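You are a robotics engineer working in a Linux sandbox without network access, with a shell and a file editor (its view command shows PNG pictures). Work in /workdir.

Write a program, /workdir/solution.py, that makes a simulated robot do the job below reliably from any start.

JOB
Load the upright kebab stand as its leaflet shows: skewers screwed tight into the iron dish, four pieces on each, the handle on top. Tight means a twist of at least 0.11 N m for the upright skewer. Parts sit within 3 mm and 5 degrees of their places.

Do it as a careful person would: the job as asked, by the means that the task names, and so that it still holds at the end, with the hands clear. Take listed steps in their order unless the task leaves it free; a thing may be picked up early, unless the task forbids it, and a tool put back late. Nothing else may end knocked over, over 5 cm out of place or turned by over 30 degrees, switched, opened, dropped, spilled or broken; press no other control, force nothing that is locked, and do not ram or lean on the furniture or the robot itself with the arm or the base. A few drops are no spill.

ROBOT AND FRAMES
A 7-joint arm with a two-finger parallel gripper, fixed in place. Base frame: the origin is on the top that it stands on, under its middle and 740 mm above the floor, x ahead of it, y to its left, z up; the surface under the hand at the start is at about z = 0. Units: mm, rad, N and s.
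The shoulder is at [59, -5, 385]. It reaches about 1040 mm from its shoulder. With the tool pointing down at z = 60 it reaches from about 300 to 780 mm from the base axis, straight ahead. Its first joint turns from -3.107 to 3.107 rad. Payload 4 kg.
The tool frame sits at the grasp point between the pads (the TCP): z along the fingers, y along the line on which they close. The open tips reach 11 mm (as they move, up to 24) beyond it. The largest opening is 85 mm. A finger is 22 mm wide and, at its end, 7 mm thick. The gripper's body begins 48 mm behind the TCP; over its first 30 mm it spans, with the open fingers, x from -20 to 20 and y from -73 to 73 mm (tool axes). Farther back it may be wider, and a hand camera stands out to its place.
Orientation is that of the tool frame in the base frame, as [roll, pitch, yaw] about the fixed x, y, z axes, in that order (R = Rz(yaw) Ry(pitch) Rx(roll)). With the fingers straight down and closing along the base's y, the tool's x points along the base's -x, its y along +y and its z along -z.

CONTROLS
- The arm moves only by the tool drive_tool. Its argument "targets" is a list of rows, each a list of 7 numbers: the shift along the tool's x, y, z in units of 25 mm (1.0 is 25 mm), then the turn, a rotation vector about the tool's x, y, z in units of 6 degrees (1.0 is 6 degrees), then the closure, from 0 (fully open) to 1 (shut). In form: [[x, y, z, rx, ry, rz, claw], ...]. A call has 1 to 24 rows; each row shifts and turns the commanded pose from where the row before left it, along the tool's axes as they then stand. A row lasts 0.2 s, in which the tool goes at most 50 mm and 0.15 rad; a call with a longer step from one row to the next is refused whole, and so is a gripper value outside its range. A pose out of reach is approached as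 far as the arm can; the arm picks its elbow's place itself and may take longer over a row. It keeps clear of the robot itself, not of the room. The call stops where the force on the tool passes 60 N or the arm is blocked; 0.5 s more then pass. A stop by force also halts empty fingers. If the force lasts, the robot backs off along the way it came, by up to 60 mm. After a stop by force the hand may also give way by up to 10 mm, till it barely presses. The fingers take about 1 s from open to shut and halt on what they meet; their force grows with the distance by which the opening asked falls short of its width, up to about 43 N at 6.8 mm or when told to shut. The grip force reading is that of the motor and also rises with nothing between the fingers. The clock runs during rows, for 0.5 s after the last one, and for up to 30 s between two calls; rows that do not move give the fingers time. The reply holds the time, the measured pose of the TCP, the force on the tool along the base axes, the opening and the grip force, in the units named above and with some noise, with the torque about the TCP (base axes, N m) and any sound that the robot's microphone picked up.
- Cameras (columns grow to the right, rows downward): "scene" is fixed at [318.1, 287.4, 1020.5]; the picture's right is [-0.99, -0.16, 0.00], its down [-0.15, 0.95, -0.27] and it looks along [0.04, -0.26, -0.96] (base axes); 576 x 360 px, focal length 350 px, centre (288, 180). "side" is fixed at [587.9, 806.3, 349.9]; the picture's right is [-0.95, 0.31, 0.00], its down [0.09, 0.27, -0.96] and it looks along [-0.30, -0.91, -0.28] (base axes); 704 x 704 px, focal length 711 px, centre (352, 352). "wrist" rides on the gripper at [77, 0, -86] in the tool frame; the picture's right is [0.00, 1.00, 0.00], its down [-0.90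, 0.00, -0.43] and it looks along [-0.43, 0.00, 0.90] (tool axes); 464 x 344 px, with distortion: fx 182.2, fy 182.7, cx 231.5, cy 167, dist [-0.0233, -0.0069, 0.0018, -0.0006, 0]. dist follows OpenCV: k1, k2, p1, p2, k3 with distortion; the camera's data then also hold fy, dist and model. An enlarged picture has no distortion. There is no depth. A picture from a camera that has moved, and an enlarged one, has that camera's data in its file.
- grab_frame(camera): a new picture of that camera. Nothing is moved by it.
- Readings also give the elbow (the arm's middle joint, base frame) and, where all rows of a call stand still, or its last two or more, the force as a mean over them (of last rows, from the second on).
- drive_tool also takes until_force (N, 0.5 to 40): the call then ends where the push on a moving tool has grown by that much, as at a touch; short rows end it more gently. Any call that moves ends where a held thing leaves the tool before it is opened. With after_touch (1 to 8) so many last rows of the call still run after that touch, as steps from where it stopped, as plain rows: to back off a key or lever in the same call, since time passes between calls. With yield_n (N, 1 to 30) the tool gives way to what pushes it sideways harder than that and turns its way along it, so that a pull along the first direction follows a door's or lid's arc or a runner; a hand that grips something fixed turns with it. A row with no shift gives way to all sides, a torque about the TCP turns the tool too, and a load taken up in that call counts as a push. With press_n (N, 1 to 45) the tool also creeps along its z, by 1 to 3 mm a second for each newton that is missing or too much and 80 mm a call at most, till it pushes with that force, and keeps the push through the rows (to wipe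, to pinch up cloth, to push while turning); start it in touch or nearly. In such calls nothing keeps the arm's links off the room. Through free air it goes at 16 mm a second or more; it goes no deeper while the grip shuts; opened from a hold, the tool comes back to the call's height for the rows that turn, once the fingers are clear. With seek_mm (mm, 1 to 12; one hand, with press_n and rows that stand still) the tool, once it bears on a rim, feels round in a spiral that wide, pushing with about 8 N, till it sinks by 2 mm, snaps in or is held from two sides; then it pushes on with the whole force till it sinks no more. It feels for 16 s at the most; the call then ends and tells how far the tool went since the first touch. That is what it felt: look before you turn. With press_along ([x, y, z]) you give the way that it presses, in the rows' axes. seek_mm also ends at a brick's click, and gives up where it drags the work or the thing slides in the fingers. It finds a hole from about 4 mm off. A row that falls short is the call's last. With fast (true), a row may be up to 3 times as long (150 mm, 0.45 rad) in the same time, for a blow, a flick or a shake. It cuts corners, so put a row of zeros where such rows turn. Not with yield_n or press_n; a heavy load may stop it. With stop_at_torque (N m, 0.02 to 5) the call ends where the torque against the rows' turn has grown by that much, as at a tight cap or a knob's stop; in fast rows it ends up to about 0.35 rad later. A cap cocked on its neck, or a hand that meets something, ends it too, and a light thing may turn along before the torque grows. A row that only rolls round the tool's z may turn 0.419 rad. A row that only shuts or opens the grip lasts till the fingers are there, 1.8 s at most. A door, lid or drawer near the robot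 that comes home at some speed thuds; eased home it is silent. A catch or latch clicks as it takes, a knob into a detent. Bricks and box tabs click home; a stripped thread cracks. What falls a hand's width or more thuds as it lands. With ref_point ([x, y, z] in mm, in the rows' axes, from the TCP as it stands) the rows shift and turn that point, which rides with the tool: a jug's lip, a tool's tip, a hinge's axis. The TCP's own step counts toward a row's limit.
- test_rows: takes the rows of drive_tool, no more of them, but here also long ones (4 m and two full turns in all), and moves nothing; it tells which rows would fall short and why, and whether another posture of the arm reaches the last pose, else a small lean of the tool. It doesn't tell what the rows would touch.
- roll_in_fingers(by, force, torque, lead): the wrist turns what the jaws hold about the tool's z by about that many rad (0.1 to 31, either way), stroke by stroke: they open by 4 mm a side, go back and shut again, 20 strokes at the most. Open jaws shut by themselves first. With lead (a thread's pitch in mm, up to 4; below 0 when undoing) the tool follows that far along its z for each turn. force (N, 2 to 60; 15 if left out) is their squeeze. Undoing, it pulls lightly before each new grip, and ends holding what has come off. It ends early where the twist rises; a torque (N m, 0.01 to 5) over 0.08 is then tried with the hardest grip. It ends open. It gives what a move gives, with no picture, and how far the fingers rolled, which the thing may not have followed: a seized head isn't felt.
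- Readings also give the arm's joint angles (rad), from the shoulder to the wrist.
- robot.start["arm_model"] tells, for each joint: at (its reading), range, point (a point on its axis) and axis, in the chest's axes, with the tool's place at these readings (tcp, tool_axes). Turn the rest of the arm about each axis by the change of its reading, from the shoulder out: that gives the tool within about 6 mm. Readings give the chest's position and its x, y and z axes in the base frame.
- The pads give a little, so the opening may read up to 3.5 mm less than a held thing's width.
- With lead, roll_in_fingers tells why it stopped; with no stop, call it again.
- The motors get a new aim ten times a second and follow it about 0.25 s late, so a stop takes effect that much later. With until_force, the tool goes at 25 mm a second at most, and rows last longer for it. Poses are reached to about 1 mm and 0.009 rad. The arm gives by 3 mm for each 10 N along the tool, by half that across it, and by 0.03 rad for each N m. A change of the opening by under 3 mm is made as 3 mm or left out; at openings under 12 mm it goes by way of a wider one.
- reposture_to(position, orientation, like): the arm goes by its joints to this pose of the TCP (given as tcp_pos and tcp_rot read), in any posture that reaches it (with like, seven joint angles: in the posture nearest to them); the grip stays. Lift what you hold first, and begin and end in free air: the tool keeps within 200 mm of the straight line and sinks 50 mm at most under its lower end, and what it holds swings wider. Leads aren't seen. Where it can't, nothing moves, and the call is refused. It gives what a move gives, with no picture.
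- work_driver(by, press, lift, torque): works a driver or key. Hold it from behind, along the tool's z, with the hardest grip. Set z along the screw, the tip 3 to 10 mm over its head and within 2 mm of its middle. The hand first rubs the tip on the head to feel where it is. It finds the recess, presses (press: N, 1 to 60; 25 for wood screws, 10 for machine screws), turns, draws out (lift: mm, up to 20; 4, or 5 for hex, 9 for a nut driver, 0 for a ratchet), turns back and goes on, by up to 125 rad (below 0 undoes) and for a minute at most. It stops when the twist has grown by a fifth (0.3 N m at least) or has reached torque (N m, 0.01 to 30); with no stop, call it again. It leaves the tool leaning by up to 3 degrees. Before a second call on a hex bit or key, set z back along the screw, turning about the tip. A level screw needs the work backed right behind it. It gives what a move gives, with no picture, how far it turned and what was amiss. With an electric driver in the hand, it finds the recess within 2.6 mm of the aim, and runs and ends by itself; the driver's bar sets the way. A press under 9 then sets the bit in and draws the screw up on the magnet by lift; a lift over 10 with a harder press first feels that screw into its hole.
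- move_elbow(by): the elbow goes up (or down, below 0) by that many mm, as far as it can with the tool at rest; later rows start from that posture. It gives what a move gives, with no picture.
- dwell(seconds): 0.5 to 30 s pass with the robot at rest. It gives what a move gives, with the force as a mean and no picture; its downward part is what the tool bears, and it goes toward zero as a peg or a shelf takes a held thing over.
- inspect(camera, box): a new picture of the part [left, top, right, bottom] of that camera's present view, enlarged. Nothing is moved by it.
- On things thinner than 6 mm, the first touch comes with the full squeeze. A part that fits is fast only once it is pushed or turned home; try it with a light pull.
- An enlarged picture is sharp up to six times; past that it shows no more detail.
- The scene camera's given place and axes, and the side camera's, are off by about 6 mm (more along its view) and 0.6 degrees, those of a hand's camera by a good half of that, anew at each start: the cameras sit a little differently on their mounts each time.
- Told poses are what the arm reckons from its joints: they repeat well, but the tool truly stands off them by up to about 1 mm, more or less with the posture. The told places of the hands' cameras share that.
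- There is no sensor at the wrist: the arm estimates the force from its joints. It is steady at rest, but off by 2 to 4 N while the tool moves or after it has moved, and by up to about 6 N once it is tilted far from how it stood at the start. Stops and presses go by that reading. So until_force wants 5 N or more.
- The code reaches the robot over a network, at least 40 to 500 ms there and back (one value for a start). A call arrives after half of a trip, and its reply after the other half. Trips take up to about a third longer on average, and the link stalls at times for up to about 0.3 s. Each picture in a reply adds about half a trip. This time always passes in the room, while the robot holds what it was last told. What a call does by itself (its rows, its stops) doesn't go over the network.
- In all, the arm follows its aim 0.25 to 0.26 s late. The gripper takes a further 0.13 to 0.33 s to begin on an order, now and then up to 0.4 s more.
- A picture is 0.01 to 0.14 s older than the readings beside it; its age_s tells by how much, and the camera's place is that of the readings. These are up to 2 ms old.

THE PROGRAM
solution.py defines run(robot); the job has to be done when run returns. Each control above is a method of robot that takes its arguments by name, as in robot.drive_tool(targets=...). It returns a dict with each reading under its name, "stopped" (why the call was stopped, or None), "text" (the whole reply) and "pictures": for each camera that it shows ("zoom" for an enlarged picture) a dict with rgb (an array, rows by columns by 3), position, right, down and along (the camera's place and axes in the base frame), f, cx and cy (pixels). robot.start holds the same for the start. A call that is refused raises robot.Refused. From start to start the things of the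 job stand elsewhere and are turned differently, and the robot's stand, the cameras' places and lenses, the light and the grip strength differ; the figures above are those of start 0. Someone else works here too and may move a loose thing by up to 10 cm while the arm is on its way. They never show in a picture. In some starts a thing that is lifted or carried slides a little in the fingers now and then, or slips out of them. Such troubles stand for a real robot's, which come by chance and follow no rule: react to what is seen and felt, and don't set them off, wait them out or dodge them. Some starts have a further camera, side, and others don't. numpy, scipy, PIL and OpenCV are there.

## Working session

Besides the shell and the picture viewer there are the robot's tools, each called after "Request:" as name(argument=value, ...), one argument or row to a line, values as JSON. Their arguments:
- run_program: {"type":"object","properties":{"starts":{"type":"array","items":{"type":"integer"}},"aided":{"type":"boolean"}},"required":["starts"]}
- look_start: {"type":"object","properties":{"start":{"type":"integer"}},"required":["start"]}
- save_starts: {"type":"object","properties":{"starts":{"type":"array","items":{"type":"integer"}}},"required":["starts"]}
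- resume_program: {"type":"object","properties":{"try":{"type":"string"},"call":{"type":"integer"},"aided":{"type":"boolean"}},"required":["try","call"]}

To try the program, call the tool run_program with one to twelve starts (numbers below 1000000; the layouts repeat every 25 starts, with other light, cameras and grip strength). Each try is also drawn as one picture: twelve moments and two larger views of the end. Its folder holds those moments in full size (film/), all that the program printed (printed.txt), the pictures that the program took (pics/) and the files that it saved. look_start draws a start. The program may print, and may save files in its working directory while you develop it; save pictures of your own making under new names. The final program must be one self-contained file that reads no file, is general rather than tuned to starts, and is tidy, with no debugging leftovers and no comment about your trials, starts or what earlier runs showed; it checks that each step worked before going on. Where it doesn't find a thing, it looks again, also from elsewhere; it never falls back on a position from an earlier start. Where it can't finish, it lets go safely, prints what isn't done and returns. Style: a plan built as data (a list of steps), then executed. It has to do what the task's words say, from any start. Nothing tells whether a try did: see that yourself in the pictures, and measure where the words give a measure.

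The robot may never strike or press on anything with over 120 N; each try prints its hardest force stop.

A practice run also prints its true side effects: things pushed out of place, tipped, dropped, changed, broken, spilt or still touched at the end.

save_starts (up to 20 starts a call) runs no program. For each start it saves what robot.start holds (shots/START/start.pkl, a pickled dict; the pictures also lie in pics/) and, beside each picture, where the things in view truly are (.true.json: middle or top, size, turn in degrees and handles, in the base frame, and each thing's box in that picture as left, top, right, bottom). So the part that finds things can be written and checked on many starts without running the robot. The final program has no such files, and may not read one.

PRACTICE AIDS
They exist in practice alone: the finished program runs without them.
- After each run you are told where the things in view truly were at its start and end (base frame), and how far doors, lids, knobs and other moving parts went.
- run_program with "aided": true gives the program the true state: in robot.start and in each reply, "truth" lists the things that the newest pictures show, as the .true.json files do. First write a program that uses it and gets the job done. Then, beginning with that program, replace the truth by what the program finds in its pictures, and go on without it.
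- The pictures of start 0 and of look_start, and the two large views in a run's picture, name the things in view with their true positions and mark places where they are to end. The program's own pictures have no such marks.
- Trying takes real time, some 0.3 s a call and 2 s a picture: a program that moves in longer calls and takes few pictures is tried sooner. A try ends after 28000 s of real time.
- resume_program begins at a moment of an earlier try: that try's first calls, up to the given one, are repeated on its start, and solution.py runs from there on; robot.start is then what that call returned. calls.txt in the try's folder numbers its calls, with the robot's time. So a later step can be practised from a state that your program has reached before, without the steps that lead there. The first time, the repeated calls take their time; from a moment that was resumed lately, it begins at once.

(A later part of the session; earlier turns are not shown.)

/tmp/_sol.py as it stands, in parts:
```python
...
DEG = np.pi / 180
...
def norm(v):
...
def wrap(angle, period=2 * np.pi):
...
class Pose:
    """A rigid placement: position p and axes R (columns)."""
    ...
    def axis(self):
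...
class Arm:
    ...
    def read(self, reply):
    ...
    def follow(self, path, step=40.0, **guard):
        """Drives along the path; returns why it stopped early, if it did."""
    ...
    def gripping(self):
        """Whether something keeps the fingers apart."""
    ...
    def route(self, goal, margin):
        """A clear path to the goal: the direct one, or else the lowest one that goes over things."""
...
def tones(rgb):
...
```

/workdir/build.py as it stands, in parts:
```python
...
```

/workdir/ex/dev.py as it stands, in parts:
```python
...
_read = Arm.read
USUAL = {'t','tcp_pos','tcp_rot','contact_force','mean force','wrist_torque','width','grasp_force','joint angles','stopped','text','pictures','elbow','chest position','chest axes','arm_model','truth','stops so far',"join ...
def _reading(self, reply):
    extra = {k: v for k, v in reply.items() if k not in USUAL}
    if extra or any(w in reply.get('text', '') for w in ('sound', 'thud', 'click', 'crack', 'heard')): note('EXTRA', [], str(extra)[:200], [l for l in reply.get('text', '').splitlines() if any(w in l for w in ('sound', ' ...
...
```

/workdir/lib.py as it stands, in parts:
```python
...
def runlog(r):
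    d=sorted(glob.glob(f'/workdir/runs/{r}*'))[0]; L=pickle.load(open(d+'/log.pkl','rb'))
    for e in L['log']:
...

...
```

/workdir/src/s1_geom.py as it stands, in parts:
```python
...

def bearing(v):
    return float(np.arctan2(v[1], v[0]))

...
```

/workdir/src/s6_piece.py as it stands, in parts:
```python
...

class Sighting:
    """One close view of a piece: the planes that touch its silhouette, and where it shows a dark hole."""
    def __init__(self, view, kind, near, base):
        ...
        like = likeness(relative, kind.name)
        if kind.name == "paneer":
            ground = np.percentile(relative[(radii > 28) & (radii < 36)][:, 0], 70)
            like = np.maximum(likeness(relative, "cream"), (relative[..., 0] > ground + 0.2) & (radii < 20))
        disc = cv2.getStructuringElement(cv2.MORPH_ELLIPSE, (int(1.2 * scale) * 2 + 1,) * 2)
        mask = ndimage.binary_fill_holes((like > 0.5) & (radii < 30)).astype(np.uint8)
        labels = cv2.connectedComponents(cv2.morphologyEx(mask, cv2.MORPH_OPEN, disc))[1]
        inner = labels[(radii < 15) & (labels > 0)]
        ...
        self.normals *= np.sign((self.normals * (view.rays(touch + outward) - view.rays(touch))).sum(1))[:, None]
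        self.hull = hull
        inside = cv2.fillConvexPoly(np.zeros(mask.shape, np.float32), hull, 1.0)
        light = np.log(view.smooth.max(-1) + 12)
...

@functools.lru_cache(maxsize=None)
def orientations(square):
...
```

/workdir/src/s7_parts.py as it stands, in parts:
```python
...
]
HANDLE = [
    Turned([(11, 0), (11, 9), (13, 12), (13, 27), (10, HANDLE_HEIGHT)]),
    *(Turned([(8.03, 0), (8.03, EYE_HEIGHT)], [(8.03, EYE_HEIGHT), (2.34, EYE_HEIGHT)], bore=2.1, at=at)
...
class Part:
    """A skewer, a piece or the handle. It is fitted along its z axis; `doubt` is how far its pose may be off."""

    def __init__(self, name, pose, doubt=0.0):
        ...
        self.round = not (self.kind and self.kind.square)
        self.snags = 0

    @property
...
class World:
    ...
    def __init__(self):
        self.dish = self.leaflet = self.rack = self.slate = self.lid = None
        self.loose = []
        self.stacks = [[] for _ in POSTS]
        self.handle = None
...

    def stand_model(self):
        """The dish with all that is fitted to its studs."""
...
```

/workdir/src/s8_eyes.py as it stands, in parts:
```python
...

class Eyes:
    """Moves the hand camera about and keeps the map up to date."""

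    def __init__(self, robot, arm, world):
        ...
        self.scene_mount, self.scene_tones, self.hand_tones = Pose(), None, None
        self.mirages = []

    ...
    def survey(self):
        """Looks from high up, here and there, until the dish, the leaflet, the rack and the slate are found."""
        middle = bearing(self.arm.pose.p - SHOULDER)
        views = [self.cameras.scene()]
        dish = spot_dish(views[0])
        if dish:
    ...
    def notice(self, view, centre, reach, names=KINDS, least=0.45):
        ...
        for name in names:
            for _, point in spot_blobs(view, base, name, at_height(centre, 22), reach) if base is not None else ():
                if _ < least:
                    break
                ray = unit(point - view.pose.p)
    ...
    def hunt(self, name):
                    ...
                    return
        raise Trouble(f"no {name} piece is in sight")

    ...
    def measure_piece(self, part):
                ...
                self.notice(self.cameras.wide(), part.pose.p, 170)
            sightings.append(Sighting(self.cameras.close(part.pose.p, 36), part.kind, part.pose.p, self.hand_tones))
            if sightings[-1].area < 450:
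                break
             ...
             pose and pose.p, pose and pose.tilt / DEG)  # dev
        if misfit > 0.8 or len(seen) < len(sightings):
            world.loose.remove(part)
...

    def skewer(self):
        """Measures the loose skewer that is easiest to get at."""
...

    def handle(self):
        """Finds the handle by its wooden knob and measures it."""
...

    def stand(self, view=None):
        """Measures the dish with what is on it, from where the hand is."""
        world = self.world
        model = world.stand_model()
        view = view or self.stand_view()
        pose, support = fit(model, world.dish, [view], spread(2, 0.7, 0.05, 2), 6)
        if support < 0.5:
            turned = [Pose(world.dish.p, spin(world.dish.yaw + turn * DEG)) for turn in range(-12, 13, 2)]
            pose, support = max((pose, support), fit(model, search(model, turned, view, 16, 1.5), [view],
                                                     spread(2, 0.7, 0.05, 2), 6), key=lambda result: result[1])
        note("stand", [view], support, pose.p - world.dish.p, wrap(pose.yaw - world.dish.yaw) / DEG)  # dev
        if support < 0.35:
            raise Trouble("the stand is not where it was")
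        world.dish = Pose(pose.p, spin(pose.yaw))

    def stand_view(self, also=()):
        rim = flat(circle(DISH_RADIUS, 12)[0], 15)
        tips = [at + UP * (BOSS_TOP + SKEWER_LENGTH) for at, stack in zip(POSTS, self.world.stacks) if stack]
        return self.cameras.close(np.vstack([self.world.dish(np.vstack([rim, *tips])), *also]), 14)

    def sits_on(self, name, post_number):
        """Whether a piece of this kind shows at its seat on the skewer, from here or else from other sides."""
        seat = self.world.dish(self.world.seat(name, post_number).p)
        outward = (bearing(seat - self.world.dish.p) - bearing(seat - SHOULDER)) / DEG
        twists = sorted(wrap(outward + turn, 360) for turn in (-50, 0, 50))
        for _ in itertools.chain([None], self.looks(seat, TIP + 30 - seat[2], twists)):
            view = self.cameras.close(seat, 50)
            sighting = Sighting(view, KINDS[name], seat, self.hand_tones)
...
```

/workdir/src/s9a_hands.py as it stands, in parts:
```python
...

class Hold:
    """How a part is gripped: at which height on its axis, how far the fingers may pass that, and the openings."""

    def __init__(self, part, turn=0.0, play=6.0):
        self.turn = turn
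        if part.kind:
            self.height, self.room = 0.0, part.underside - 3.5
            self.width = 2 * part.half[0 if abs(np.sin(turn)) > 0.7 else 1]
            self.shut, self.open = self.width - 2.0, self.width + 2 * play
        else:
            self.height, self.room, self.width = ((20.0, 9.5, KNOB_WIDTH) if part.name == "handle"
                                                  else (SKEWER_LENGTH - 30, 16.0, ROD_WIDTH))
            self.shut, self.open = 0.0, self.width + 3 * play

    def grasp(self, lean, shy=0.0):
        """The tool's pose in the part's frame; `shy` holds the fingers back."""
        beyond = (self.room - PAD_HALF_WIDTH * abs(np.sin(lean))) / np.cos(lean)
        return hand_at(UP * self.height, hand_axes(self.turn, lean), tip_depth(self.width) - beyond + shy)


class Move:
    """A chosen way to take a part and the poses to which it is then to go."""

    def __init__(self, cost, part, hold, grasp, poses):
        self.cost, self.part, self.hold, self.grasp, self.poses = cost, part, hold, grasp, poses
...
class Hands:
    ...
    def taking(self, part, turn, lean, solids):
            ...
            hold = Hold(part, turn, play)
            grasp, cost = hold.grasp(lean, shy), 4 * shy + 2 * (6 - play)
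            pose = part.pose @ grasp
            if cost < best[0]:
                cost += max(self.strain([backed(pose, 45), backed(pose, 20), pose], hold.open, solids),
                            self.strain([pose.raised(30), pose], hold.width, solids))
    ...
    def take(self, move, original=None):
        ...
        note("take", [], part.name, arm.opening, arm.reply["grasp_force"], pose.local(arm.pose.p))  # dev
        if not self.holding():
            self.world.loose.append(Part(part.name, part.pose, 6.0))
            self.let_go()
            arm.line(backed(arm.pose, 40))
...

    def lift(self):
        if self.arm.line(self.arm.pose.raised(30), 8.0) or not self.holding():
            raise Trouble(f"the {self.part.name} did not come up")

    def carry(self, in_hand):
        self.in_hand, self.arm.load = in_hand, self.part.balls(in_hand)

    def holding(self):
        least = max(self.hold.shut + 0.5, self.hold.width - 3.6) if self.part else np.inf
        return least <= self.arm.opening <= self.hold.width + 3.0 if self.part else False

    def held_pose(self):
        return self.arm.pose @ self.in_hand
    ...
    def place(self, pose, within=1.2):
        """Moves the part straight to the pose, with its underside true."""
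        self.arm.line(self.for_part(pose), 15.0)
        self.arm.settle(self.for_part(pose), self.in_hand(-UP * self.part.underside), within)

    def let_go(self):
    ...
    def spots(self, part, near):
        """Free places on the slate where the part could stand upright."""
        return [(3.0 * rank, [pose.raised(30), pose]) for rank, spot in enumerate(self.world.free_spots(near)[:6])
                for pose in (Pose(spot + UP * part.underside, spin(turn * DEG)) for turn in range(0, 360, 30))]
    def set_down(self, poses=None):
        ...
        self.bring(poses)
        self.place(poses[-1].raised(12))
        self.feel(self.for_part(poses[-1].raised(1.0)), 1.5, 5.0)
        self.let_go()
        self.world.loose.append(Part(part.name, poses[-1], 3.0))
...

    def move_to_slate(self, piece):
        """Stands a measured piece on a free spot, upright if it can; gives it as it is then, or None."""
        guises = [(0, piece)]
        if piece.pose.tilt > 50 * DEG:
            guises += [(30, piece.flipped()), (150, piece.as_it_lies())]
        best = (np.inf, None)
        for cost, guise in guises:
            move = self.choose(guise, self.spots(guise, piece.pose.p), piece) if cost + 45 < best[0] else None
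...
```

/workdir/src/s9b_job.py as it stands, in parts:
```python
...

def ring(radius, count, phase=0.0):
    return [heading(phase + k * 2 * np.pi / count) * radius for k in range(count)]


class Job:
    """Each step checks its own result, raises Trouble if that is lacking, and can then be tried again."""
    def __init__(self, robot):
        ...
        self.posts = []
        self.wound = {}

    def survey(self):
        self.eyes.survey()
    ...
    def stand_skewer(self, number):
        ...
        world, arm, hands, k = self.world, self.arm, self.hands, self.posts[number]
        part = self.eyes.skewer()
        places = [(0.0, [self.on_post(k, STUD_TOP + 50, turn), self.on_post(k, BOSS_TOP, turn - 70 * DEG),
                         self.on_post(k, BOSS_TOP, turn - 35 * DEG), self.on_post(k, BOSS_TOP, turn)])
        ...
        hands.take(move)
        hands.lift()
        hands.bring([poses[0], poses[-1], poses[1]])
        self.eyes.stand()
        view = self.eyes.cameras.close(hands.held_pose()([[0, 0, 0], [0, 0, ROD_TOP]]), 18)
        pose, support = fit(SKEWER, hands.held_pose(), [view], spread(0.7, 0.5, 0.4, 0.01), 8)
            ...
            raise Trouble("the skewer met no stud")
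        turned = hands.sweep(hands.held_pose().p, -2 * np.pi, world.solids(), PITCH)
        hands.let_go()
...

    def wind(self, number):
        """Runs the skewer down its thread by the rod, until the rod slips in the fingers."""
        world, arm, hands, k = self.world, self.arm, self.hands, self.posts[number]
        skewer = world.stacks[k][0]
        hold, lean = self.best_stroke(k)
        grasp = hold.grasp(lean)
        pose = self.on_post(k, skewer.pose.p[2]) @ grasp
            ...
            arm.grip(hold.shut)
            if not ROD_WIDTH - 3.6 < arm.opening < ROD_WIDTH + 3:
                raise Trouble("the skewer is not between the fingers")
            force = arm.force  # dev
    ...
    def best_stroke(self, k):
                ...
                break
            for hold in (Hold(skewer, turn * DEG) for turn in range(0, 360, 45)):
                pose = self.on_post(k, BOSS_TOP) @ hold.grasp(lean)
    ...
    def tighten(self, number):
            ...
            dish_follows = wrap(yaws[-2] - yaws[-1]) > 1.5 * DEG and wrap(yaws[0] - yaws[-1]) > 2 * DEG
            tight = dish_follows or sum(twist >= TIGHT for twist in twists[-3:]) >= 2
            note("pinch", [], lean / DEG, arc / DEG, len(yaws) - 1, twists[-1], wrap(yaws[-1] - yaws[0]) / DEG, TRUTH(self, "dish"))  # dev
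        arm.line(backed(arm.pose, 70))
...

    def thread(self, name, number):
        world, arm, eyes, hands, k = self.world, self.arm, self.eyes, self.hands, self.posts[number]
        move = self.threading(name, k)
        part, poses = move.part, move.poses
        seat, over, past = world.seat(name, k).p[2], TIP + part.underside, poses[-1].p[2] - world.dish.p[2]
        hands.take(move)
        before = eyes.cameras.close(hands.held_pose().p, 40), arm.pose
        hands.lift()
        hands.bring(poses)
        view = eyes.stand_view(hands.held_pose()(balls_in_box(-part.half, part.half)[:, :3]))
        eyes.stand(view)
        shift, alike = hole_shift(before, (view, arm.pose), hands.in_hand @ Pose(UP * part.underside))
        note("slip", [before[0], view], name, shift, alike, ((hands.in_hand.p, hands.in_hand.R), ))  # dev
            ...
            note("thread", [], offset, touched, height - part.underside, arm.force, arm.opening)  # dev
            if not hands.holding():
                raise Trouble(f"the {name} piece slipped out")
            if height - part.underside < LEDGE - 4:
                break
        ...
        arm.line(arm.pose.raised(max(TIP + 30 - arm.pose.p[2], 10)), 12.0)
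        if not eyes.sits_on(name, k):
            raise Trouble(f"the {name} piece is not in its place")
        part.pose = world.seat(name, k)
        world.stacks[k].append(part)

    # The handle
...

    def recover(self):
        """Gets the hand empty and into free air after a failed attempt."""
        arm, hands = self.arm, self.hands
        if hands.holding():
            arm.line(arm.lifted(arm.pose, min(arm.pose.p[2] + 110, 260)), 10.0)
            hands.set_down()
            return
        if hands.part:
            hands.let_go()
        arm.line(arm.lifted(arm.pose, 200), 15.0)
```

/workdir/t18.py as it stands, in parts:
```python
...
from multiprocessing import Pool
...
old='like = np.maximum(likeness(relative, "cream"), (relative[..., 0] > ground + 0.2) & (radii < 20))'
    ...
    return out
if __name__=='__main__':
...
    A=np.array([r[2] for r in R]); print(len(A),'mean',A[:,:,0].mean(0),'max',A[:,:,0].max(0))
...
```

View /workdir/v/a.png

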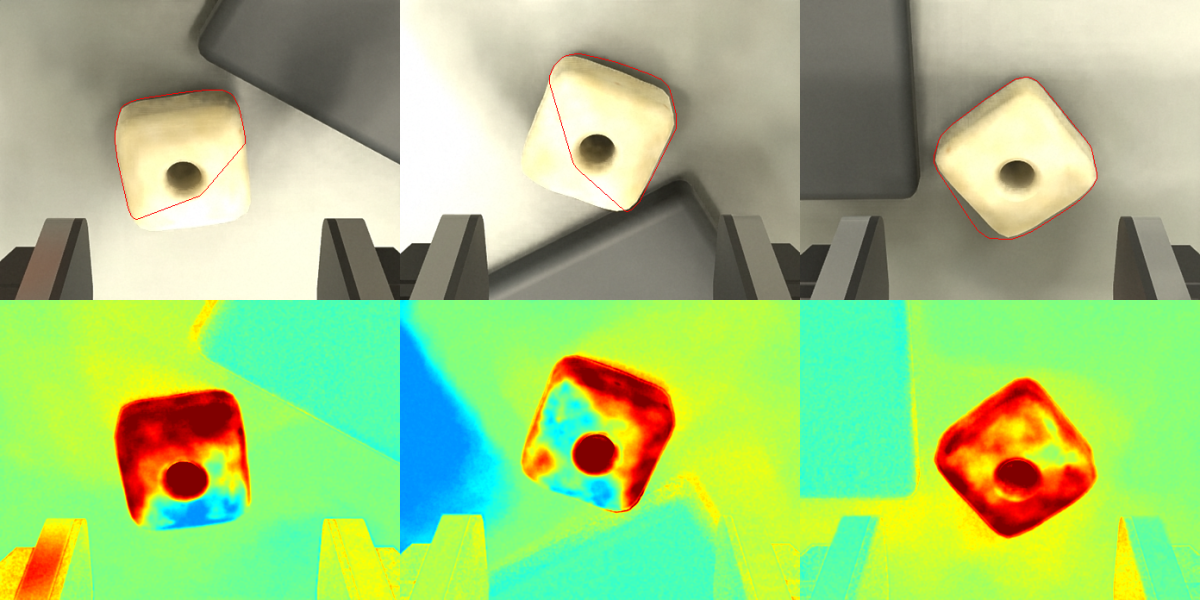

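```bash
cd /workdir && python - <<'E'
s=open('src/s6_piece.py').read()
s=s.replace('''            like = np.maximum(likeness(relative, "cream"), (relative[..., 0] > ground + 0.2) & (radii < 20))
''','''            yellow = relative[..., 2] > 0.5 * np.percentile(relative[radii < 12][:, 2], 60)
            like = np.maximum(likeness(relative, "cream") * yellow, (relative[..., 0] > ground + 0.2) & (radii < 20))
''')
open('src/s6_piece.py','w').write(s)
E
cat > t20.py <<'E'
from lib import *
from multiprocessing import Pool
import warnings; warnings.simplefilter('ignore')
src=open('src/s6_piece.py').read(); src=src[src.index('class Sighting'):src.index('@functools')]
old='        self.hull = hull\n'
V={'now':Sighting}
for name,new in (('a','''        glare = (view.tones[..., 0] > WHITE - 0.04) & (cv2.dilate(cv2.fillConvexPoly(np.zeros(mask.shape, np.uint8), hull, 1), np.ones((5,5))) == 0)
        sure = sample(ring_mean(glare.astype(np.float32), 1 / scale, 0, 3), touch) < 0.05
        if sure.sum() >= 12: self.normals = self.normals[sure]
'''),):
    g=dict(globals()); exec(src.replace(old,old+new),g); V[name]=g['Sighting']
g=dict(globals()); exec(src.replace("(relative[..., 0] > ground + 0.2) & (radii < 20))","(relative[..., 0] + base[0] > min(ground + base[0] + 0.2, WHITE - 0.025)) & (radii < 20))"),g); V['b']=g['Sighting']
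def one(d):
    raw=pickle.load(open(d+'/log.pkl','rb')); out=[]
    for i,e in enumerate(raw['log']):
        if e['tag']=='piece' and e['values'][0]=='paneer' and e['values'][4] is not None:
            def mk(g): return [View({**x['raw'],'rgb':np.clip(cv2.imdecode(x['png'],1)*g,0,255).astype(np.uint8)},Pose(*x['mount']),Pose(*x['told'])) for x in e['views']]
            K=KINDS['paneer']; near=e['values'][4]+[2,-2,0]
            ref=piece_pose(K,[Sighting(v,K,near,raw['tones']) for v in mk(1.)])[0]
            base=raw['tones'].copy(); g=(np.exp(5.56)-12)/(np.exp(base[0])-12); base[0]=5.56; vs=mk(g); r=[]
            for n,S in V.items():
                ss=[S(v,K,near,base) for v in vs]
                if min(s.area for s in ss)<1: r.append((9,0,0,9,9)); continue
                pose,mis,sh=piece_pose(K,ss); r.append((mis,pose.tilt/DEG if pose.tilt<1.6 else 180-pose.tilt/DEG,min(s.area for s in ss),norm(pose.p-ref.p),abs(wrap(pose.yaw-ref.yaw,np.pi/2))/DEG))
            out.append((d[5:],i,np.array(r)))
    return out
if __name__=='__main__':
    R=sum(Pool(2).map(one,[d for d in sorted(glob.glob('runs/02[01]_start*')) if os.path.exists(d+'/log.pkl')]),[])
    A=np.array([r[2] for r in R])
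    for q in (50,80,95): print(q); print(np.percentile(A,q,axis=0))
    print('min area',np.percentile(A[:,:,2],10,axis=0))
E
OMP_NUM_THREADS=1 python t20.py
```

```text
50
[[  0.51   5.5  759.48   0.55   0.12]
 [  0.24   5.84 759.48   0.28   0.1 ]
 [  0.21   3.94 967.57   0.28   0.05]]
80
[[   1.09    9.2   961.88    2.02    1.54]
 [   0.44    8.24  961.88    0.56    1.47]
 [   0.52    5.69 1003.82    0.67    1.47]]
95
[[   1.69   56.15 1055.03    7.31    7.  ]
 [   1.39   15.94 1055.03    1.31    1.81]
 [   1.06    9.27 1089.1     1.01    1.64]]
min area [439.65 439.65 851.19]
```

```bash
cd /workdir && python - <<'E'
s=open('src/s6_piece.py').read()
a=s.index('        if kind.name == "paneer":'); b=s.index('        disc = ')
s=s[:a]+'''        if kind.name == "paneer":
            light = relative[..., 0] + base[0]
            bright = light > min(np.percentile(light[(radii > 28) & (radii < 36)], 70) + 0.2, WHITE - 0.025)
            yellow = relative[..., 2] > 0.5 * np.percentile(relative[radii < 12][:, 2], 60)
            like = np.maximum(likeness(relative, "cream") * yellow, bright & (radii < 20))
'''+s[b:]
open('src/s6_piece.py','w').write(s)
s=open('t20.py').read()
a=s.index("g=dict(globals()); exec(src.replace(\"(relative"); b=s.index('def one')
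open('t20.py','w').write(s[:a]+s[b:])
E
OMP_NUM_THREADS=1 python t20.py
```

```text
50
[[  0.21   3.94 967.57   0.28   0.05]
 [  0.15   3.35 967.57   0.24   0.07]]
80
[[   0.52    5.69 1003.82    0.67    1.47]
 [   0.37    5.53 1003.82    0.54    1.47]]
95
[[   1.06    9.27 1089.1     1.01    1.64]
 [   1.07    7.93 1089.1     1.04    1.61]]
min area [851.19 851.19]
```

```bash
cd /workdir && cat > t20.py <<'E'
from lib import *
from multiprocessing import Pool
import warnings; warnings.simplefilter('ignore')
NAMES=sys.argv[1].split(','); T=float(sys.argv[2])
def one(d):
    raw=pickle.load(open(d+'/log.pkl','rb')); out=[]
    for i,e in enumerate(raw['log']):
        if e['tag']=='piece' and e['values'][0] in NAMES and e['values'][4] is not None:
            def mk(g): return [View({**x['raw'],'rgb':np.clip(cv2.imdecode(x['png'],1)*g,0,255).astype(np.uint8)},Pose(*x['mount']),Pose(*x['told'])) for x in e['views']]
            K=KINDS[e['values'][0]]; near=e['values'][4]+[2,-2,0]
            ref=piece_pose(K,[Sighting(v,K,near,raw['tones']) for v in mk(1.)])
            base=raw['tones'].copy(); g=(np.exp(T)-12)/(np.exp(base[0])-12); base[0]=T; vs=mk(g)
            ss=[Sighting(v,K,near,base) for v in vs]
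            if min(s.area for s in ss)<1: r=(9,0,0,9,9,9)
            else:
                pose,mis,sh=piece_pose(K,ss); r=(mis,np.arccos(min(1,abs(pose.axis@ref[0].axis)))/DEG,min(s.area for s in ss),norm(pose.p-ref[0].p),sh,ref[1])
            out.append((d[5:],i,np.array(r),K.name))
    return out
if __name__=='__main__':
    R=sum(Pool(2).map(one,[d for d in sorted(glob.glob('runs/02[01]_start*')) if os.path.exists(d+'/log.pkl')]),[])
    for n in NAMES:
        A=np.array([r[2] for r in R if r[3]==n]); print(n,len(A),'misfit dtilt area dpos shown refmisfit')
        for q in (5,50,80,95): print(q,np.percentile(A,q,axis=0))
        print([(r[0],r[1],round(r[2][0],1)) for r in R if r[3]==n and r[2][0]>.8])
E
OMP_NUM_THREADS=1 python t20.py orange,onion,green 5.56
```

```text
multiprocessing.pool.RemoteTraceback: 
"""
Traceback (most recent call last):
  File "/workdir/t20.py", line 11, in one
    ref=piece_pose(K,[Sighting(v,K,near,raw['tones']) for v in mk(1.)])
  File "/tmp/_sol.py", line 1087, in piece_pose
    rough = likeliest(kind, sightings, orientations(kind.square))[0]
            ~~~~~~~~~^^^^^^^^^^^^^^^^^^^^^^^^^^^^^^^^^^^^^^^^^^^^
  File "/tmp/_sol.py", line 1078, in likeliest
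    dips = np.maximum(np.nan_to_num(sample(s.dip, s.view.project(mouths))), 0) / max(s.dip.max(), 0.8)
                                           ^^^^^
AttributeError: 'Sighting' object has no attribute 'dip'
"""

The above exception was the direct cause of the following exception:

Traceback (most recent call last):
  File "/workdir/t20.py", line 20, in <module>
    R=sum(Pool(2).map(one,[d for d in sorted(glob.glob('runs/02[01]_start*')) if os.path.exists(d+'/log.pkl')]),[])
          ~~~~~~~~~~~^^^^^^^^^^^^^^^^^^^^^^^^^^^^^^^^^^^^^^^^^^^^^^^^^^^^^^^^^^^^^^^^^^^^^^^^^^^^^^^^^^^^^^^^^^
AttributeError: 'Sighting' object has no attribute 'dip'
```

```bash
cd /workdir && sed -i "s/and e\['values'\]\[4\] is not None:/and e['values'][4] is not None and min(e['values'][1])>450:/" t20.py && OMP_NUM_THREADS=1 python t20.py orange,onion,green 5.56 2>&1 | tail -20
```

```text
orange 49 misfit dtilt area dpos shown refmisfit
5 [  0.28   0.   986.85   0.01   0.79   0.3 ]
50 [   0.42    0.   1076.12    0.05    0.86    0.41]
80 [   0.5     1.27 1112.39    0.13    0.91    0.51]
95 [   0.55    1.85 1126.2     0.36    0.98    0.55]
[]
onion 46 misfit dtilt area dpos shown refmisfit
5 [  0.05   0.   980.73   0.     0.91   0.04]
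50 [   0.07    0.04 1069.4     0.02    0.98    0.07]
80 [   0.11    0.17 1086.52    0.03    0.99    0.1 ]
95 [   0.14    1.86 1097.84    0.04    0.99    0.13]
[]
green 49 misfit dtilt area dpos shown refmisfit
5 [  0.18   0.   994.03   0.     0.32   0.18]
50 [   0.27    0.   1085.12    0.04    0.9     0.27]
80 [   0.31    0.   1101.04    0.08    0.92    0.3 ]
95 [   0.35    1.49 1116.73    0.13    0.98    0.36]
[]
```

```bash
cd /workdir && grep -l "^849 piece green\|^585 piece green" runs/021*/log.txt; cat > t19.py <<'E'
from lib import *
ims=[]
for r,i in (('021_start203',585),('021_start206',849)):
    L=runlog(r); e=L['log'][i]; p=e['values'][4]
    for v in e['views']:
        s=Sighting(v,KINDS['green'],p,L['tones']); im=bgr(v); cv2.polylines(im,[s.hull],True,(0,0,255)); ims.append(im)
sheet(ims,3,w=360)
E
python t19.py
```

```text
runs/021_start203/log.txt
runs/021_start212/log.txtTraceback (most recent call last):
  File "/workdir/t19.py", line 4, in <module>
    L=runlog(r); e=L['log'][i]; p=e['values'][4]
                   ~~~~~~~~^^^
IndexError: list index out of range
```

View /workdir/v/a.png

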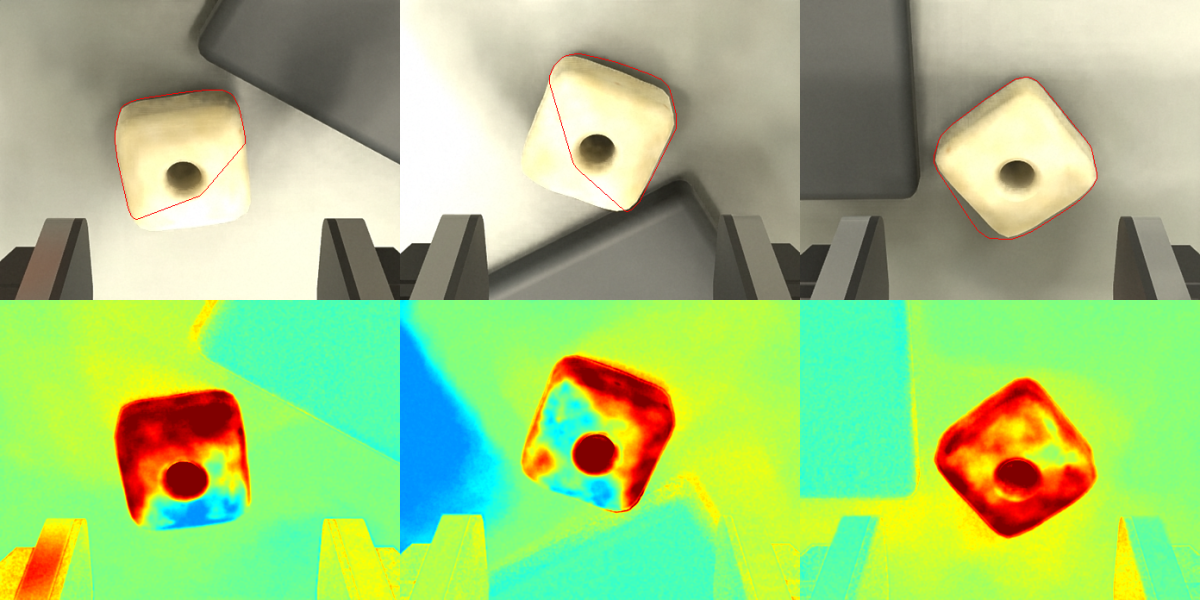

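```bash
cd /workdir && sed -i 's/021_start206/021_start212/' t19.py && python t19.py; grep -A3 "^585 piece" runs/021_start203/log.txt | cut -c1-120;  grep -B2 -A3 "^849 piece" runs/021_start212/log.txt | cut -c1-120
```

```text
585 piece green [880, 916, 903] 1.11 0.99 [177.21 568.35  24.19] 10.30
589 piece green [1096, 1129, 1107] 0.20 0.87 [175.52 569.81  26.03] 3.00
590 choose green (4, 0, np.float64(43.0)) 
595 take green 30.40 2.80 [ 0.03 -0.36  0.49]
844 height green 1.05 1060.50
845 STEP thread the green piece on skewer 3 1270.30
849 piece green [615, 718, 613] 1.48 0.00 [414.5  372.69  23.57] 91.06
853 piece green [1261, 1246, 1222] 0.17 0.90 [413.49 370.15  25.37] 1.50
854 choose green (5, 0, np.float64(43.0)) 
859 take green 30.00 3.90 [ 0.3  -0.28  0.13]
```

View /workdir/v/a.png

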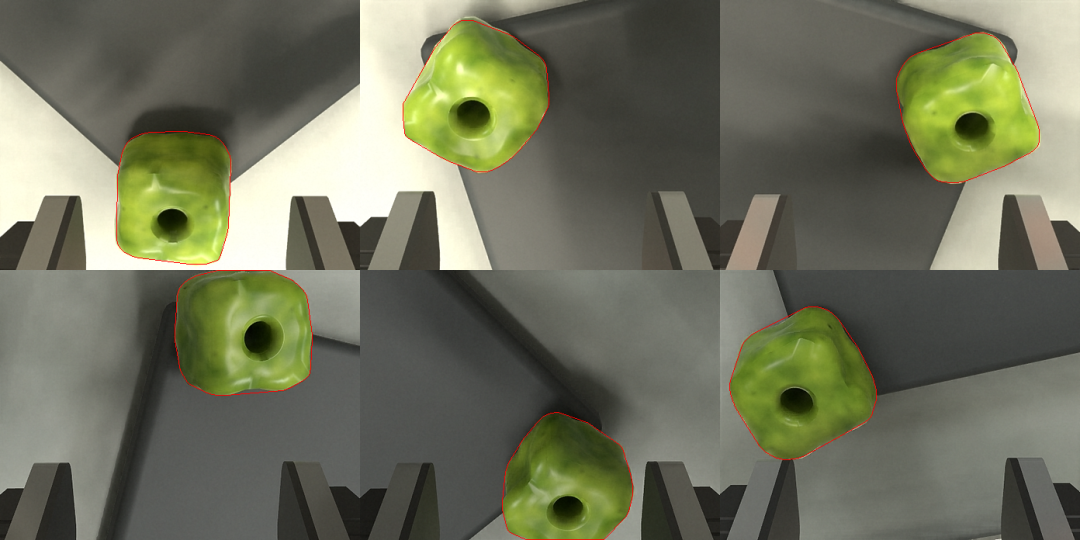

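```bash
cd /workdir && python - <<'E'
def edit(f, pairs):
    s=open(f).read()
    for a,b in pairs:
        if isinstance(a,tuple):
            i=s.index(a[0]); j=s.index(a[1],i) if a[1] else len(s); s=s[:i]+b+s[j:]
        else:
            assert s.count(a)==1,(f,a,s.count(a)); s=s.replace(a,b)
    open(f,'w').write(s)
open('ed.py','w').write('''def edit(f, pairs):
    f='/workdir/src/'+f if '/' not in f else f
    s=open(f).read()
    for a,b in pairs:
        if isinstance(a,tuple):
            i=s.index(a[0]); j=s.index(a[1],i) if a[1] else len(s); s=s[:i]+b+s[j:]
        else:
            assert s.count(a)==1,(f,a,s.count(a)); s=s.replace(a,b)
    open(f,'w').write(s)
''')
edit('src/s6_piece.py',[('''        self.hull = hull
''','''        self.hull = hull  # dev
        moments = cv2.moments(hull)
        self.middle = np.array([moments["m10"], moments["m01"]]) / moments["m00"]
''')])
edit('src/s7_parts.py',[('''        self.snags = 0
''','''        self.sag = {"skewer": 45.0, "handle": 20.0}.get(name, 5.0)
        self.snags = 0
'''),
('''"""A skewer, a piece or the handle. It is fitted along its z axis; `doubt` is how far its pose may be off."""''',
'''"""A skewer, a piece or the handle, which is fitted along its z axis.

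    `doubt` is how far its pose may be off, `sag` how far it can slide down in the fingers.
    """''')])
edit('src/s8_eyes.py',[
('''        middle = bearing(self.arm.pose.p - SHOULDER)
        views = [self.cameras.scene()]
''','''        self.arm.line(self.arm.lifted(self.arm.pose, 380))
        self.arm.roll(self.arm.joints[6] - np.clip(self.arm.joints[6], -1.5, 1.5))
        middle = bearing(self.arm.pose.p - SHOULDER)
        views = [self.cameras.scene()]
'''),
('''            for _, point in spot_blobs(view, base, name, at_height(centre, 22), reach) if base is not None else ():
                if _ < least:
''','''            for score, point in spot_blobs(view, base, name, at_height(centre, 22), reach) if base is not None else ():
                if score < least:
'''),
('''            sightings.append(Sighting(self.cameras.close(part.pose.p, 36), part.kind, part.pose.p, self.hand_tones))
''','''            sightings.append(self.sight(part))
'''),
('''        if misfit > 0.8 or len(seen) < len(sightings):''','''        if misfit > (1.2 if shown > 0.8 and part.snags else 0.8) or len(seen) < len(sightings):'''),
('''    def skewer(self):''','''    def sight(self, part):
        """A sighting of the piece from where the hand is; it is taken again if the piece is off its middle."""
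        for _ in range(3):
            view = self.cameras.close(part.pose.p, 36)
            sighting = Sighting(view, part.kind, part.pose.p, self.hand_tones)
            if sighting.area < 300 or norm(view.onto(sighting.middle, part.pose.p[2]) - part.pose.p) < 6:
                break
            part.pose = Pose(view.onto(sighting.middle, part.pose.p[2]))
        return sighting

    def skewer(self):'''),
(('    def stand(self, view=None)','    def stand_view'),'''    def stand(self, view=None):
        """Measures the dish with what is on it, from where the hand is."""
        world = self.world
        model, leeway = world.stand_model(), spread(2, 0.7, 0.05, 2)

        def around(place, turns, view):
            turned = [Pose(place, spin(world.dish.yaw + turn * DEG)) for turn in turns]
            return fit(model, search(model, turned, view, 16, 1.5), [view], leeway, 6)

        view = view or self.stand_view()
        pose, support = fit(model, world.dish, [view], leeway, 6)
        if support < 0.5:
            pose, support = max((pose, support), around(world.dish.p, range(-12, 13, 2), view), key=lambda fits: fits[1])
        note("stand", [view], support, pose.p - world.dish.p, wrap(pose.yaw - world.dish.yaw) / DEG)  # dev
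        if support >= 0.35:
            world.dish = Pose(pose.p, spin(pose.yaw))
            return
        scene = self.cameras.scene()
        scene.seat(self.scene_mount)
        for seen in filter(None, (spot_dish(view) for view in (self.cameras.wide(), scene))):
            pose, support = around(seen.p, range(-58, 59, 2), self.cameras.close(seen.p + UP * 15, 104))
            if support >= 0.35 or norm(seen.p - world.dish.p) > 16:
                world.dish = Pose(pose.p, spin(pose.yaw)) if support >= 0.35 else Pose(seen.p, world.dish.R)
                break
        raise Trouble("the stand is not where it was")

'''),
(('    def sits_on(self',None),'''    def sits_on(self, name, post_number, needed=1):
        """Whether a piece of this kind shows at its seat on the skewer, from so many sides."""
        seat = self.world.dish(self.world.seat(name, post_number).p)
        outward = (bearing(seat - self.world.dish.p) - bearing(seat - SHOULDER)) / DEG
        twists = sorted(wrap(outward + turn, 360) for turn in (-50, 0, 50))
        for _ in itertools.chain([None] if needed == 1 else [], self.looks(seat, TIP + 30 - seat[2], twists)):
            view = self.cameras.close(seat, 50)
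            sighting = Sighting(view, KINDS[name], seat, self.hand_tones)
            note("height", [view], name, sighting.area, sighting.area and norm(np.cross(seat - view.pose.p, view.rays(sighting.middle))))  # dev
            needed -= sighting.area > 400 and norm(np.cross(seat - view.pose.p, view.rays(sighting.middle))) < 6
            if not needed:
                return True
        return False
'''),
])
edit('src/s9a_hands.py',[
(('class Hold:','class Move'),'''class Hold:
    """How a part is gripped: at which height on its axis, how far the fingers may pass that, and the openings."""

    def __init__(self, part, turn=0.0, play=6.0, height=84.0):
        self.turn = turn
        if part.kind:
            self.height, self.room = 0.0, part.underside - 3.5
            self.width = 2 * part.half[0 if abs(np.sin(turn)) > 0.7 else 1]
            self.shut, self.open = self.width - 3.5, self.width + 2 * play
        else:
            self.height, self.room, self.width = ((20.0, 9.5, KNOB_WIDTH) if part.name == "handle"
                                                  else (height, 16.0, ROD_WIDTH))
            self.shut, self.open = 0.0, self.width + 3 * play

    def bite(self, lean):
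        """How far the finger tips reach past the gripped point."""
        return (self.room - PAD_HALF_WIDTH * abs(np.sin(lean))) / np.cos(lean)

    def grasp(self, lean, shy=0.0):
        """The tool's pose in the part's frame; `shy` holds the fingers back."""
        return hand_at(UP * self.height, hand_axes(self.turn, lean), tip_depth(self.width) - self.bite(lean) + shy)


'''),
('''            grasp, cost = hold.grasp(lean, shy), 4 * shy + 2 * (6 - play)
            pose = part.pose @ grasp
            if cost < best[0]:
''','''            grasp, cost = hold.grasp(lean, shy), 4 * shy + 2 * (6 - play) + 10 * max(shy - hold.bite(lean), 0)
            pose = part.pose @ grasp
            if cost < best[0] and shy * np.cos(lean) < hold.room + 1:
'''),
('''        if not self.holding():
            self.world.loose.append(Part(part.name, part.pose, 6.0))
''','''        if not arm.gripping() or abs(arm.opening - hold.width) > 3.6:
            self.world.loose.append(Part(part.name, part.pose, 6.0))
            self.shunned.append(pose)
'''),
(('    def lift(self)','    def held_pose'),'''    def lift(self):
        if self.arm.line(self.arm.pose.raised(30), 8.0):
            raise Trouble(f"the {self.part.name} did not come up")

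    def carry(self, in_hand):
        sagged = in_hand.shifted(-self.arm.pose.R[2] * self.part.sag)
        self.in_hand, self.arm.load = in_hand, np.vstack([self.part.balls(in_hand), self.part.balls(sagged)])

    def holding(self):
        return self.part is not None and self.arm.gripping()

'''),
('''        if not self.holding():
            raise Trouble(f"the {self.part.name} slipped out")
''',''),
('''        self.arm.line(self.for_part(pose), 15.0)
        self.arm.settle(self.for_part(pose), self.in_hand(-UP * self.part.underside), within)
''','''        goal = self.for_part(pose)
        if self.feel(goal, 4.0, 10.0) and norm(goal.p - self.arm.pose.p) > 2.0:
            raise Trouble(f"the {self.part.name} has met something too soon")
        self.arm.settle(goal, self.in_hand(-UP * self.part.underside), within)
'''),
('[pose.raised(30), pose]) for rank','[pose.raised(20 + part.sag), pose]) for rank'),
('''        self.place(poses[-1].raised(12))
        self.feel(self.for_part(poses[-1].raised(1.0)), 1.5, 5.0)
''','''        if not self.feel(self.for_part(poses[-1].raised(12)), 3.0, 8.0):
            self.arm.settle(self.for_part(poses[-1].raised(12)))
            self.feel(self.for_part(poses[-1].raised(1.0)), 1.5, 5.0)
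'''),
])
edit('src/s9b_job.py',[
('''        self.wound = {}
''','''        self.wound = {}
        self.offered = set()
'''),
('''        part = self.eyes.skewer()
        places''','''        if world.stacks[k]:
            return
        part = self.eyes.skewer()
        places'''),
('''        if support < 0.35:
            raise Trouble("the skewer has shifted in the fingers")
        hands.carry(arm.pose.inverse() @ pose)
''','''        if support < 0.3:
            raise Trouble("the skewer has shifted in the fingers")
        hands.carry(arm.pose.inverse() @ pose)
'''),
(('        turned = hands.sweep(hands.held_pose().p, -2','    def wind('),'''        solids, self.wound[k] = world.solids(), 0.0
        world.stacks[k].append(Part("skewer", Pose(POSTS[k] + UP * (BOSS_TOP + 2))))
        try:
            self.wound[k] = hands.sweep(hands.held_pose().p, -2 * np.pi, solids, PITCH)
        finally:
            hands.let_go()
        note("stood", [], self.wound[k] / DEG)  # dev

'''),
('''        skewer = world.stacks[k][0]
        hold, lean = self.best_stroke(k)
''','''        self.stand_skewer(number)
        skewer = world.stacks[k][0]
        hold, lean = self.best_stroke(k)
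'''),
('''            if not ROD_WIDTH - 3.6 < arm.opening < ROD_WIDTH + 3:
                raise''','''            if not arm.gripping():
                world.stacks[k].clear()
                world.mislay(skewer, centre)
                raise'''),
('for hold in (Hold(skewer, turn * DEG) for turn','for hold in (Hold(skewer, turn * DEG, height=102.0) for turn'),
('''            tight = dish_follows or sum(twist >= TIGHT for twist in twists[-3:]) >= 2
''','''            tight = dish_follows or twists[-1] >= TIGHT and max(twists[-3:-1], default=0) >= TIGHT
'''),
('''    def thread(self, name, number):
        world, arm, eyes, hands, k = self.world, self.arm, self.eyes, self.hands, self.posts[number]
        move''','''    def thread(self, name, number):
        """Threads a piece, unless one has come to lie in its place in an earlier attempt."""
        world, k = self.world, self.posts[number]
        if not ((name, k) in self.offered and self.eyes.sits_on(name, k, 2)):
            self.slide_on(name, k)
            if not self.eyes.sits_on(name, k):
                raise Trouble(f"the {name} piece is not in its place")
        world.stacks[k].append(Part(name, world.seat(name, k)))

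    def slide_on(self, name, k):
        world, arm, eyes, hands = self.world, self.arm, self.eyes, self.hands
        move'''),
('''        hands.lift()
        hands.bring(poses)
        view = eyes''','''        hands.lift()
        self.offered.add((name, k))
        hands.bring(poses)
        view = eyes'''),
('''            if not hands.holding():
                raise Trouble(f"the {name} piece slipped out")
''',''),
('''        if not eyes.sits_on(name, k):
            raise Trouble(f"the {name} piece is not in its place")
        part.pose = world.seat(name, k)
        world.stacks[k].append(part)
''',''),
(('    def recover(self)',None),'''    def recover(self):
        """Gets the hand empty and into free air after a failed attempt."""
        arm, hands = self.arm, self.hands
        for _ in range(3):
            if hands.holding():
                try:
                    arm.line(arm.lifted(arm.pose, min(arm.pose.p[2] + 110, 260)), 10.0)
                    hands.set_down()
                except Trouble as trouble:
                    print(f"setting down: {trouble}")
        if hands.holding():
            hands.feel(arm.pose.raised(-arm.pose.p[2]), 3.0)
        if hands.part:
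            self.world.mislay(hands.part, arm.pose.p)
            hands.let_go()
        elif arm.gripping():
            arm.grip(arm.opening + 12)
        arm.line(arm.lifted(arm.pose, 200), 15.0)
''')])
edit('src/s7_parts.py',[('''    def stand_model(self):''','''    def mislay(self, part, near):
        """Notes where to look first for a part that has got away."""
        self.lost[part.name] = at_height(near, self.floor(near))

    def stand_model(self):'''),('''        self.loose = []
''','''        self.loose, self.lost = [], {}
''')])
E
sed -n '/    def skewer(self)/,/    def knobs/p' src/s8_eyes.py | head -3; python build.py ex/dev.py && python -c "import ast;ast.parse(open('/workdir/solution.py').read())" && python -m pyflakes solution.py 2>&1 | head
```

```text
    def skewer(self):
        """Measures the loose skewer that is easiest to get at."""
        world = self.world
python3.13: No module named pyflakes
```

```bash
cd /workdir && python - <<'E'
from ed import edit
edit('s7_parts.py',[('''HANDLE = [
''','''FALLEN_SKEWER = SKEWER + [Turned([(13.7, 0), (13.7, 15.8)], [(13.4, 0)], [(0.5, 15.3)])]
LYING = Pose([-SKEWER_LENGTH / 2, 0, 15.3], rot([0, 96 * DEG, 0]))
HANDLE = [
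''')])
edit('s8_eyes.py',[
('self.mirages = []','self.mirages, self.rejected = [], []'),
('''        if misfit > (1.2 if shown > 0.8 and part.snags else 0.8) or len(seen) < len(sightings):
            world.loose.remove(part)
            if len(sightings) == 1:
                self.mirages.append((part.name, part.pose.p))
''','''        rejections = sum(name == part.name and norm(place - part.pose.p) < 20 for name, place in self.rejected)
        if misfit > 0.8 + 0.3 * min(rejections, 2) or len(seen) < len(sightings):
            world.loose.remove(part)
            (self.mirages if len(sightings) == 1 else self.rejected).append((part.name, part.pose.p))
'''),
('''        raise Trouble(f"no {name} piece is in sight")''','''        self.mirages.clear()
        raise Trouble(f"no {name} piece is in sight")'''),
(('    def skewer(self)','    def handle(self)'),'''    def skewer(self):
        """Measures a loose skewer: one that has got away, or else the one that is easiest to get at."""
        world = self.world
        known = [part for part in world.loose if part.name == "skewer"]
        if known and "skewer" not in world.lost:
            part = min(known, key=lambda part: 200 * part.snags + abs(norm((part.pose.p - SHOULDER)[:2]) - 450))
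            if self.measure_skewer(part):
                return part
            world.loose.remove(part)
            world.mislay(part, part.pose.p)
        near = world.lost.pop("skewer", world.rack.p)
        for centre in (near, world.dish.p, world.rack.p, *(near + step for step in ring(230, 6)), world.slate.p):
            for _ in self.looks(at_height(centre, 10), 220, (-60, 60)):
                view = self.cameras.close(centre, 170)
                found = spot_skewers(view, world, centre)
                note("skewers", [view], [(round(s, 2), *p.p.round().tolist(), round(p.tilt / DEG)) for s, p in found], (centre, WORLD(world)))  # dev
                for part in (Part("skewer", pose) for _, pose in found[:2]):
                    if self.measure_skewer(part):
                        world.loose.append(part)
                        return part
        raise Trouble("no skewer is in sight")

    def measure_skewer(self, part):
        upright = part.pose.tilt < 20 * DEG
        model, leeway = (SKEWER, spread(3, 1, 0.3, 0.01)) if upright else (FALLEN_SKEWER, spread(3, 5, 4, 3))
        views, pose = [], part.pose
        for _ in self.looks(part.middle, 110, (-60, 0, 60)):
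            views.append(self.cameras.close(pose([[0, 0, 5], [0, 0, 125]]), 22))
            if len(views) == 1:
                pose = search(model, [pose], views[0], 22 if upright else 8, 1.0)
        if len(views) < 2:
            return False
        pose, support = fit(model, pose, views, leeway, 6 if upright else 12)
        note("skewer", views, support, pose.p, pose.p - part.pose.p, pose.tilt / DEG, ((pose.p, pose.R), (part.pose.p, part.pose.R)))  # dev
        if support > 0.45:
            part.pose, part.doubt = pose, 0.0
        return support > 0.45

'''),
('''class Eyes:
''','''def spot_skewers(view, world, centre):
    """Supports and poses of what may be skewers that the map lacks, lying or upright, the best first."""
    chart = Chart(view, at_height(centre, 12), 200, 1.5)
    edges = chart.edges([1, 0, 0], 0.03)
    side = [[0, 13.7], [16, 13.7], [16, 3.5], [113, 3.5]] - np.array([SKEWER_LENGTH / 2, 0])
    shape = polygon(np.vstack([side[::-1], side * [1, -1]]), 1.5, closed=False)
    lying = [(FALLEN_SKEWER, pose.raised(world.floor(pose.p)) @ LYING, spread(2, 3, 2, 3))
             for _, pose in chart.match(edges, shape, np.arange(0, 360, 2.5) * DEG, 0.2, signed=False)]
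    upright = [(SKEWER, pose.raised(world.floor(pose.p)), spread(2, 0.5, 0.3, 0.01))
               for _, pose in chart.match(edges, circle(13.4), [0.0], 0.15, signed=False)]
    taken = [part.middle for part in world.loose] + [world.dish(part.middle) for part in world.fitted()]
    found = []
    for candidates in (lying, upright):
        places = list(taken)
        for model, pose, leeway in candidates:
            middle = pose(UP * SKEWER_LENGTH / 2)
            if len(places) < len(taken) + 8 and all(norm((middle - place)[:2]) > 15 for place in places):
                places.append(middle)
                found.append(fit(model, search(model, [pose], view, 8, 1.0), [view], leeway, 4)[::-1])
    return sorted((result for result in found if result[0] > 0.35), key=lambda result: -result[0])


class Eyes:
''')])
edit('s9b_job.py',[('''def ring(radius, count, phase=0.0):
    return [heading(phase + k * 2 * np.pi / count) * radius for k in range(count)]


''',''),
('''        part = self.eyes.skewer()
        places''','''        part = self.eyes.skewer()
        if part.pose.tilt > 20 * DEG:
            if not hands.move_to_slate(part):
                part.snags += 1
                raise Trouble("no way to grip the fallen skewer")
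            part = self.eyes.skewer()
        places'''),
])
edit('s1_geom.py',[('''def bearing(v):''','''def ring(radius, count, phase=0.0):
    return [heading(phase + k * 2 * np.pi / count) * radius for k in range(count)]


def bearing(v):''')])
edit('s9a_hands.py',[(('        else:\n            self.height, self.room, self.width = ((20.0','    def bite'),'''            return
        if part.name == "handle":
            self.height, self.room, self.width = 20.0, 9.5, KNOB_WIDTH
        elif part.pose.tilt < 20 * DEG:
            self.height, self.room, self.width = height, 16.0, ROD_WIDTH
        else:
            self.height, self.room, self.width = 36.0, 9.0, ROD_WIDTH
        self.shut, self.open = 0.0, self.width + 3 * play

'''),
(('    def move_to_slate','        best = (np.inf, None)\n        for cost, guise'),'''    def move_to_slate(self, piece):
        """Stands a measured part on a free spot, upright if it can; gives it as it is then, or None."""
        guises = [(0, piece)]
        if piece.kind and piece.pose.tilt > 50 * DEG:
            guises += [(30, piece.flipped()), (150, piece.as_it_lies())]
''')])
E
cat > ex/drops.py <<'E'
def _run(robot):
    job = Job(robot); world, arm, hands, eyes = job.world, job.arm, job.hands, job.eyes
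    for step in PLAN[:3]:
        assert attempt(job, robot, *step)
    rng = np.random.default_rng(int(abs(arm.pose.p[0]) * 100))
    def truth(name):
        t = robot.grab_frame(camera='scene').get('truth', [])
        note('truth', [], [(x['name'], x['centre'], x['size'], x['yaw']) for x in t if name in x['name']].__repr__())
    def fall(part):
        target = world.dish @ Pose(UP * (77 if part.name == 'skewer' else 180))
        move = hands.choose(part, [(0, [target @ Pose(R=spin(t * DEG))]) for t in range(0, 360, 30)])
        hands.take(move); hands.lift()
        path = arm.route(hands.for_part(move.poses[0]), 20.0)
        arm.follow(path[:int(rng.integers(1, len(path) + 1))])
        note('DROP', [], part.name, hands.held_pose().p, world.dish.local(hands.held_pose().p))
        arm.grip(60); arm.read(robot.dwell(seconds=3))
        job.recover(); truth(part.name)
    def skewer():
        part = eyes.skewer()
        if part.pose.tilt > 20 * DEG:
            if not hands.move_to_slate(part): raise Trouble('no way')
            part = eyes.skewer()
        return part
    def tries(f):
        for _ in range(2):
            try: return f()
            except Trouble as e: note('TROUBLE', [], str(e)); job.recover()
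    part = tries(eyes.handle)
    if part:
        tries(lambda: fall(part)); note('LOOK', [eyes.cameras.close(world.lost['handle'], 150) for _ in eyes.looks(world.lost['handle'], 220, (-60, 60))])
        tries(eyes.handle); truth('handle')
    for k in range(3):
        part = tries(skewer)
        if not part: break
        tries(lambda: fall(part))
    tries(skewer); truth('skewer')
E
python build.py ex/dev.py ex/drops.py && sed -i "s/'truth','stops so far'/'truth','stops so far','heard'/; s/if k not in USUAL}/if k not in USUAL and not k.startswith('stopped in')}/" ex/dev.py && python build.py ex/dev.py ex/drops.py && python -c "
import sys; sys.path.insert(0,'/workdir'); import solution"
```

```text
(no output)
```

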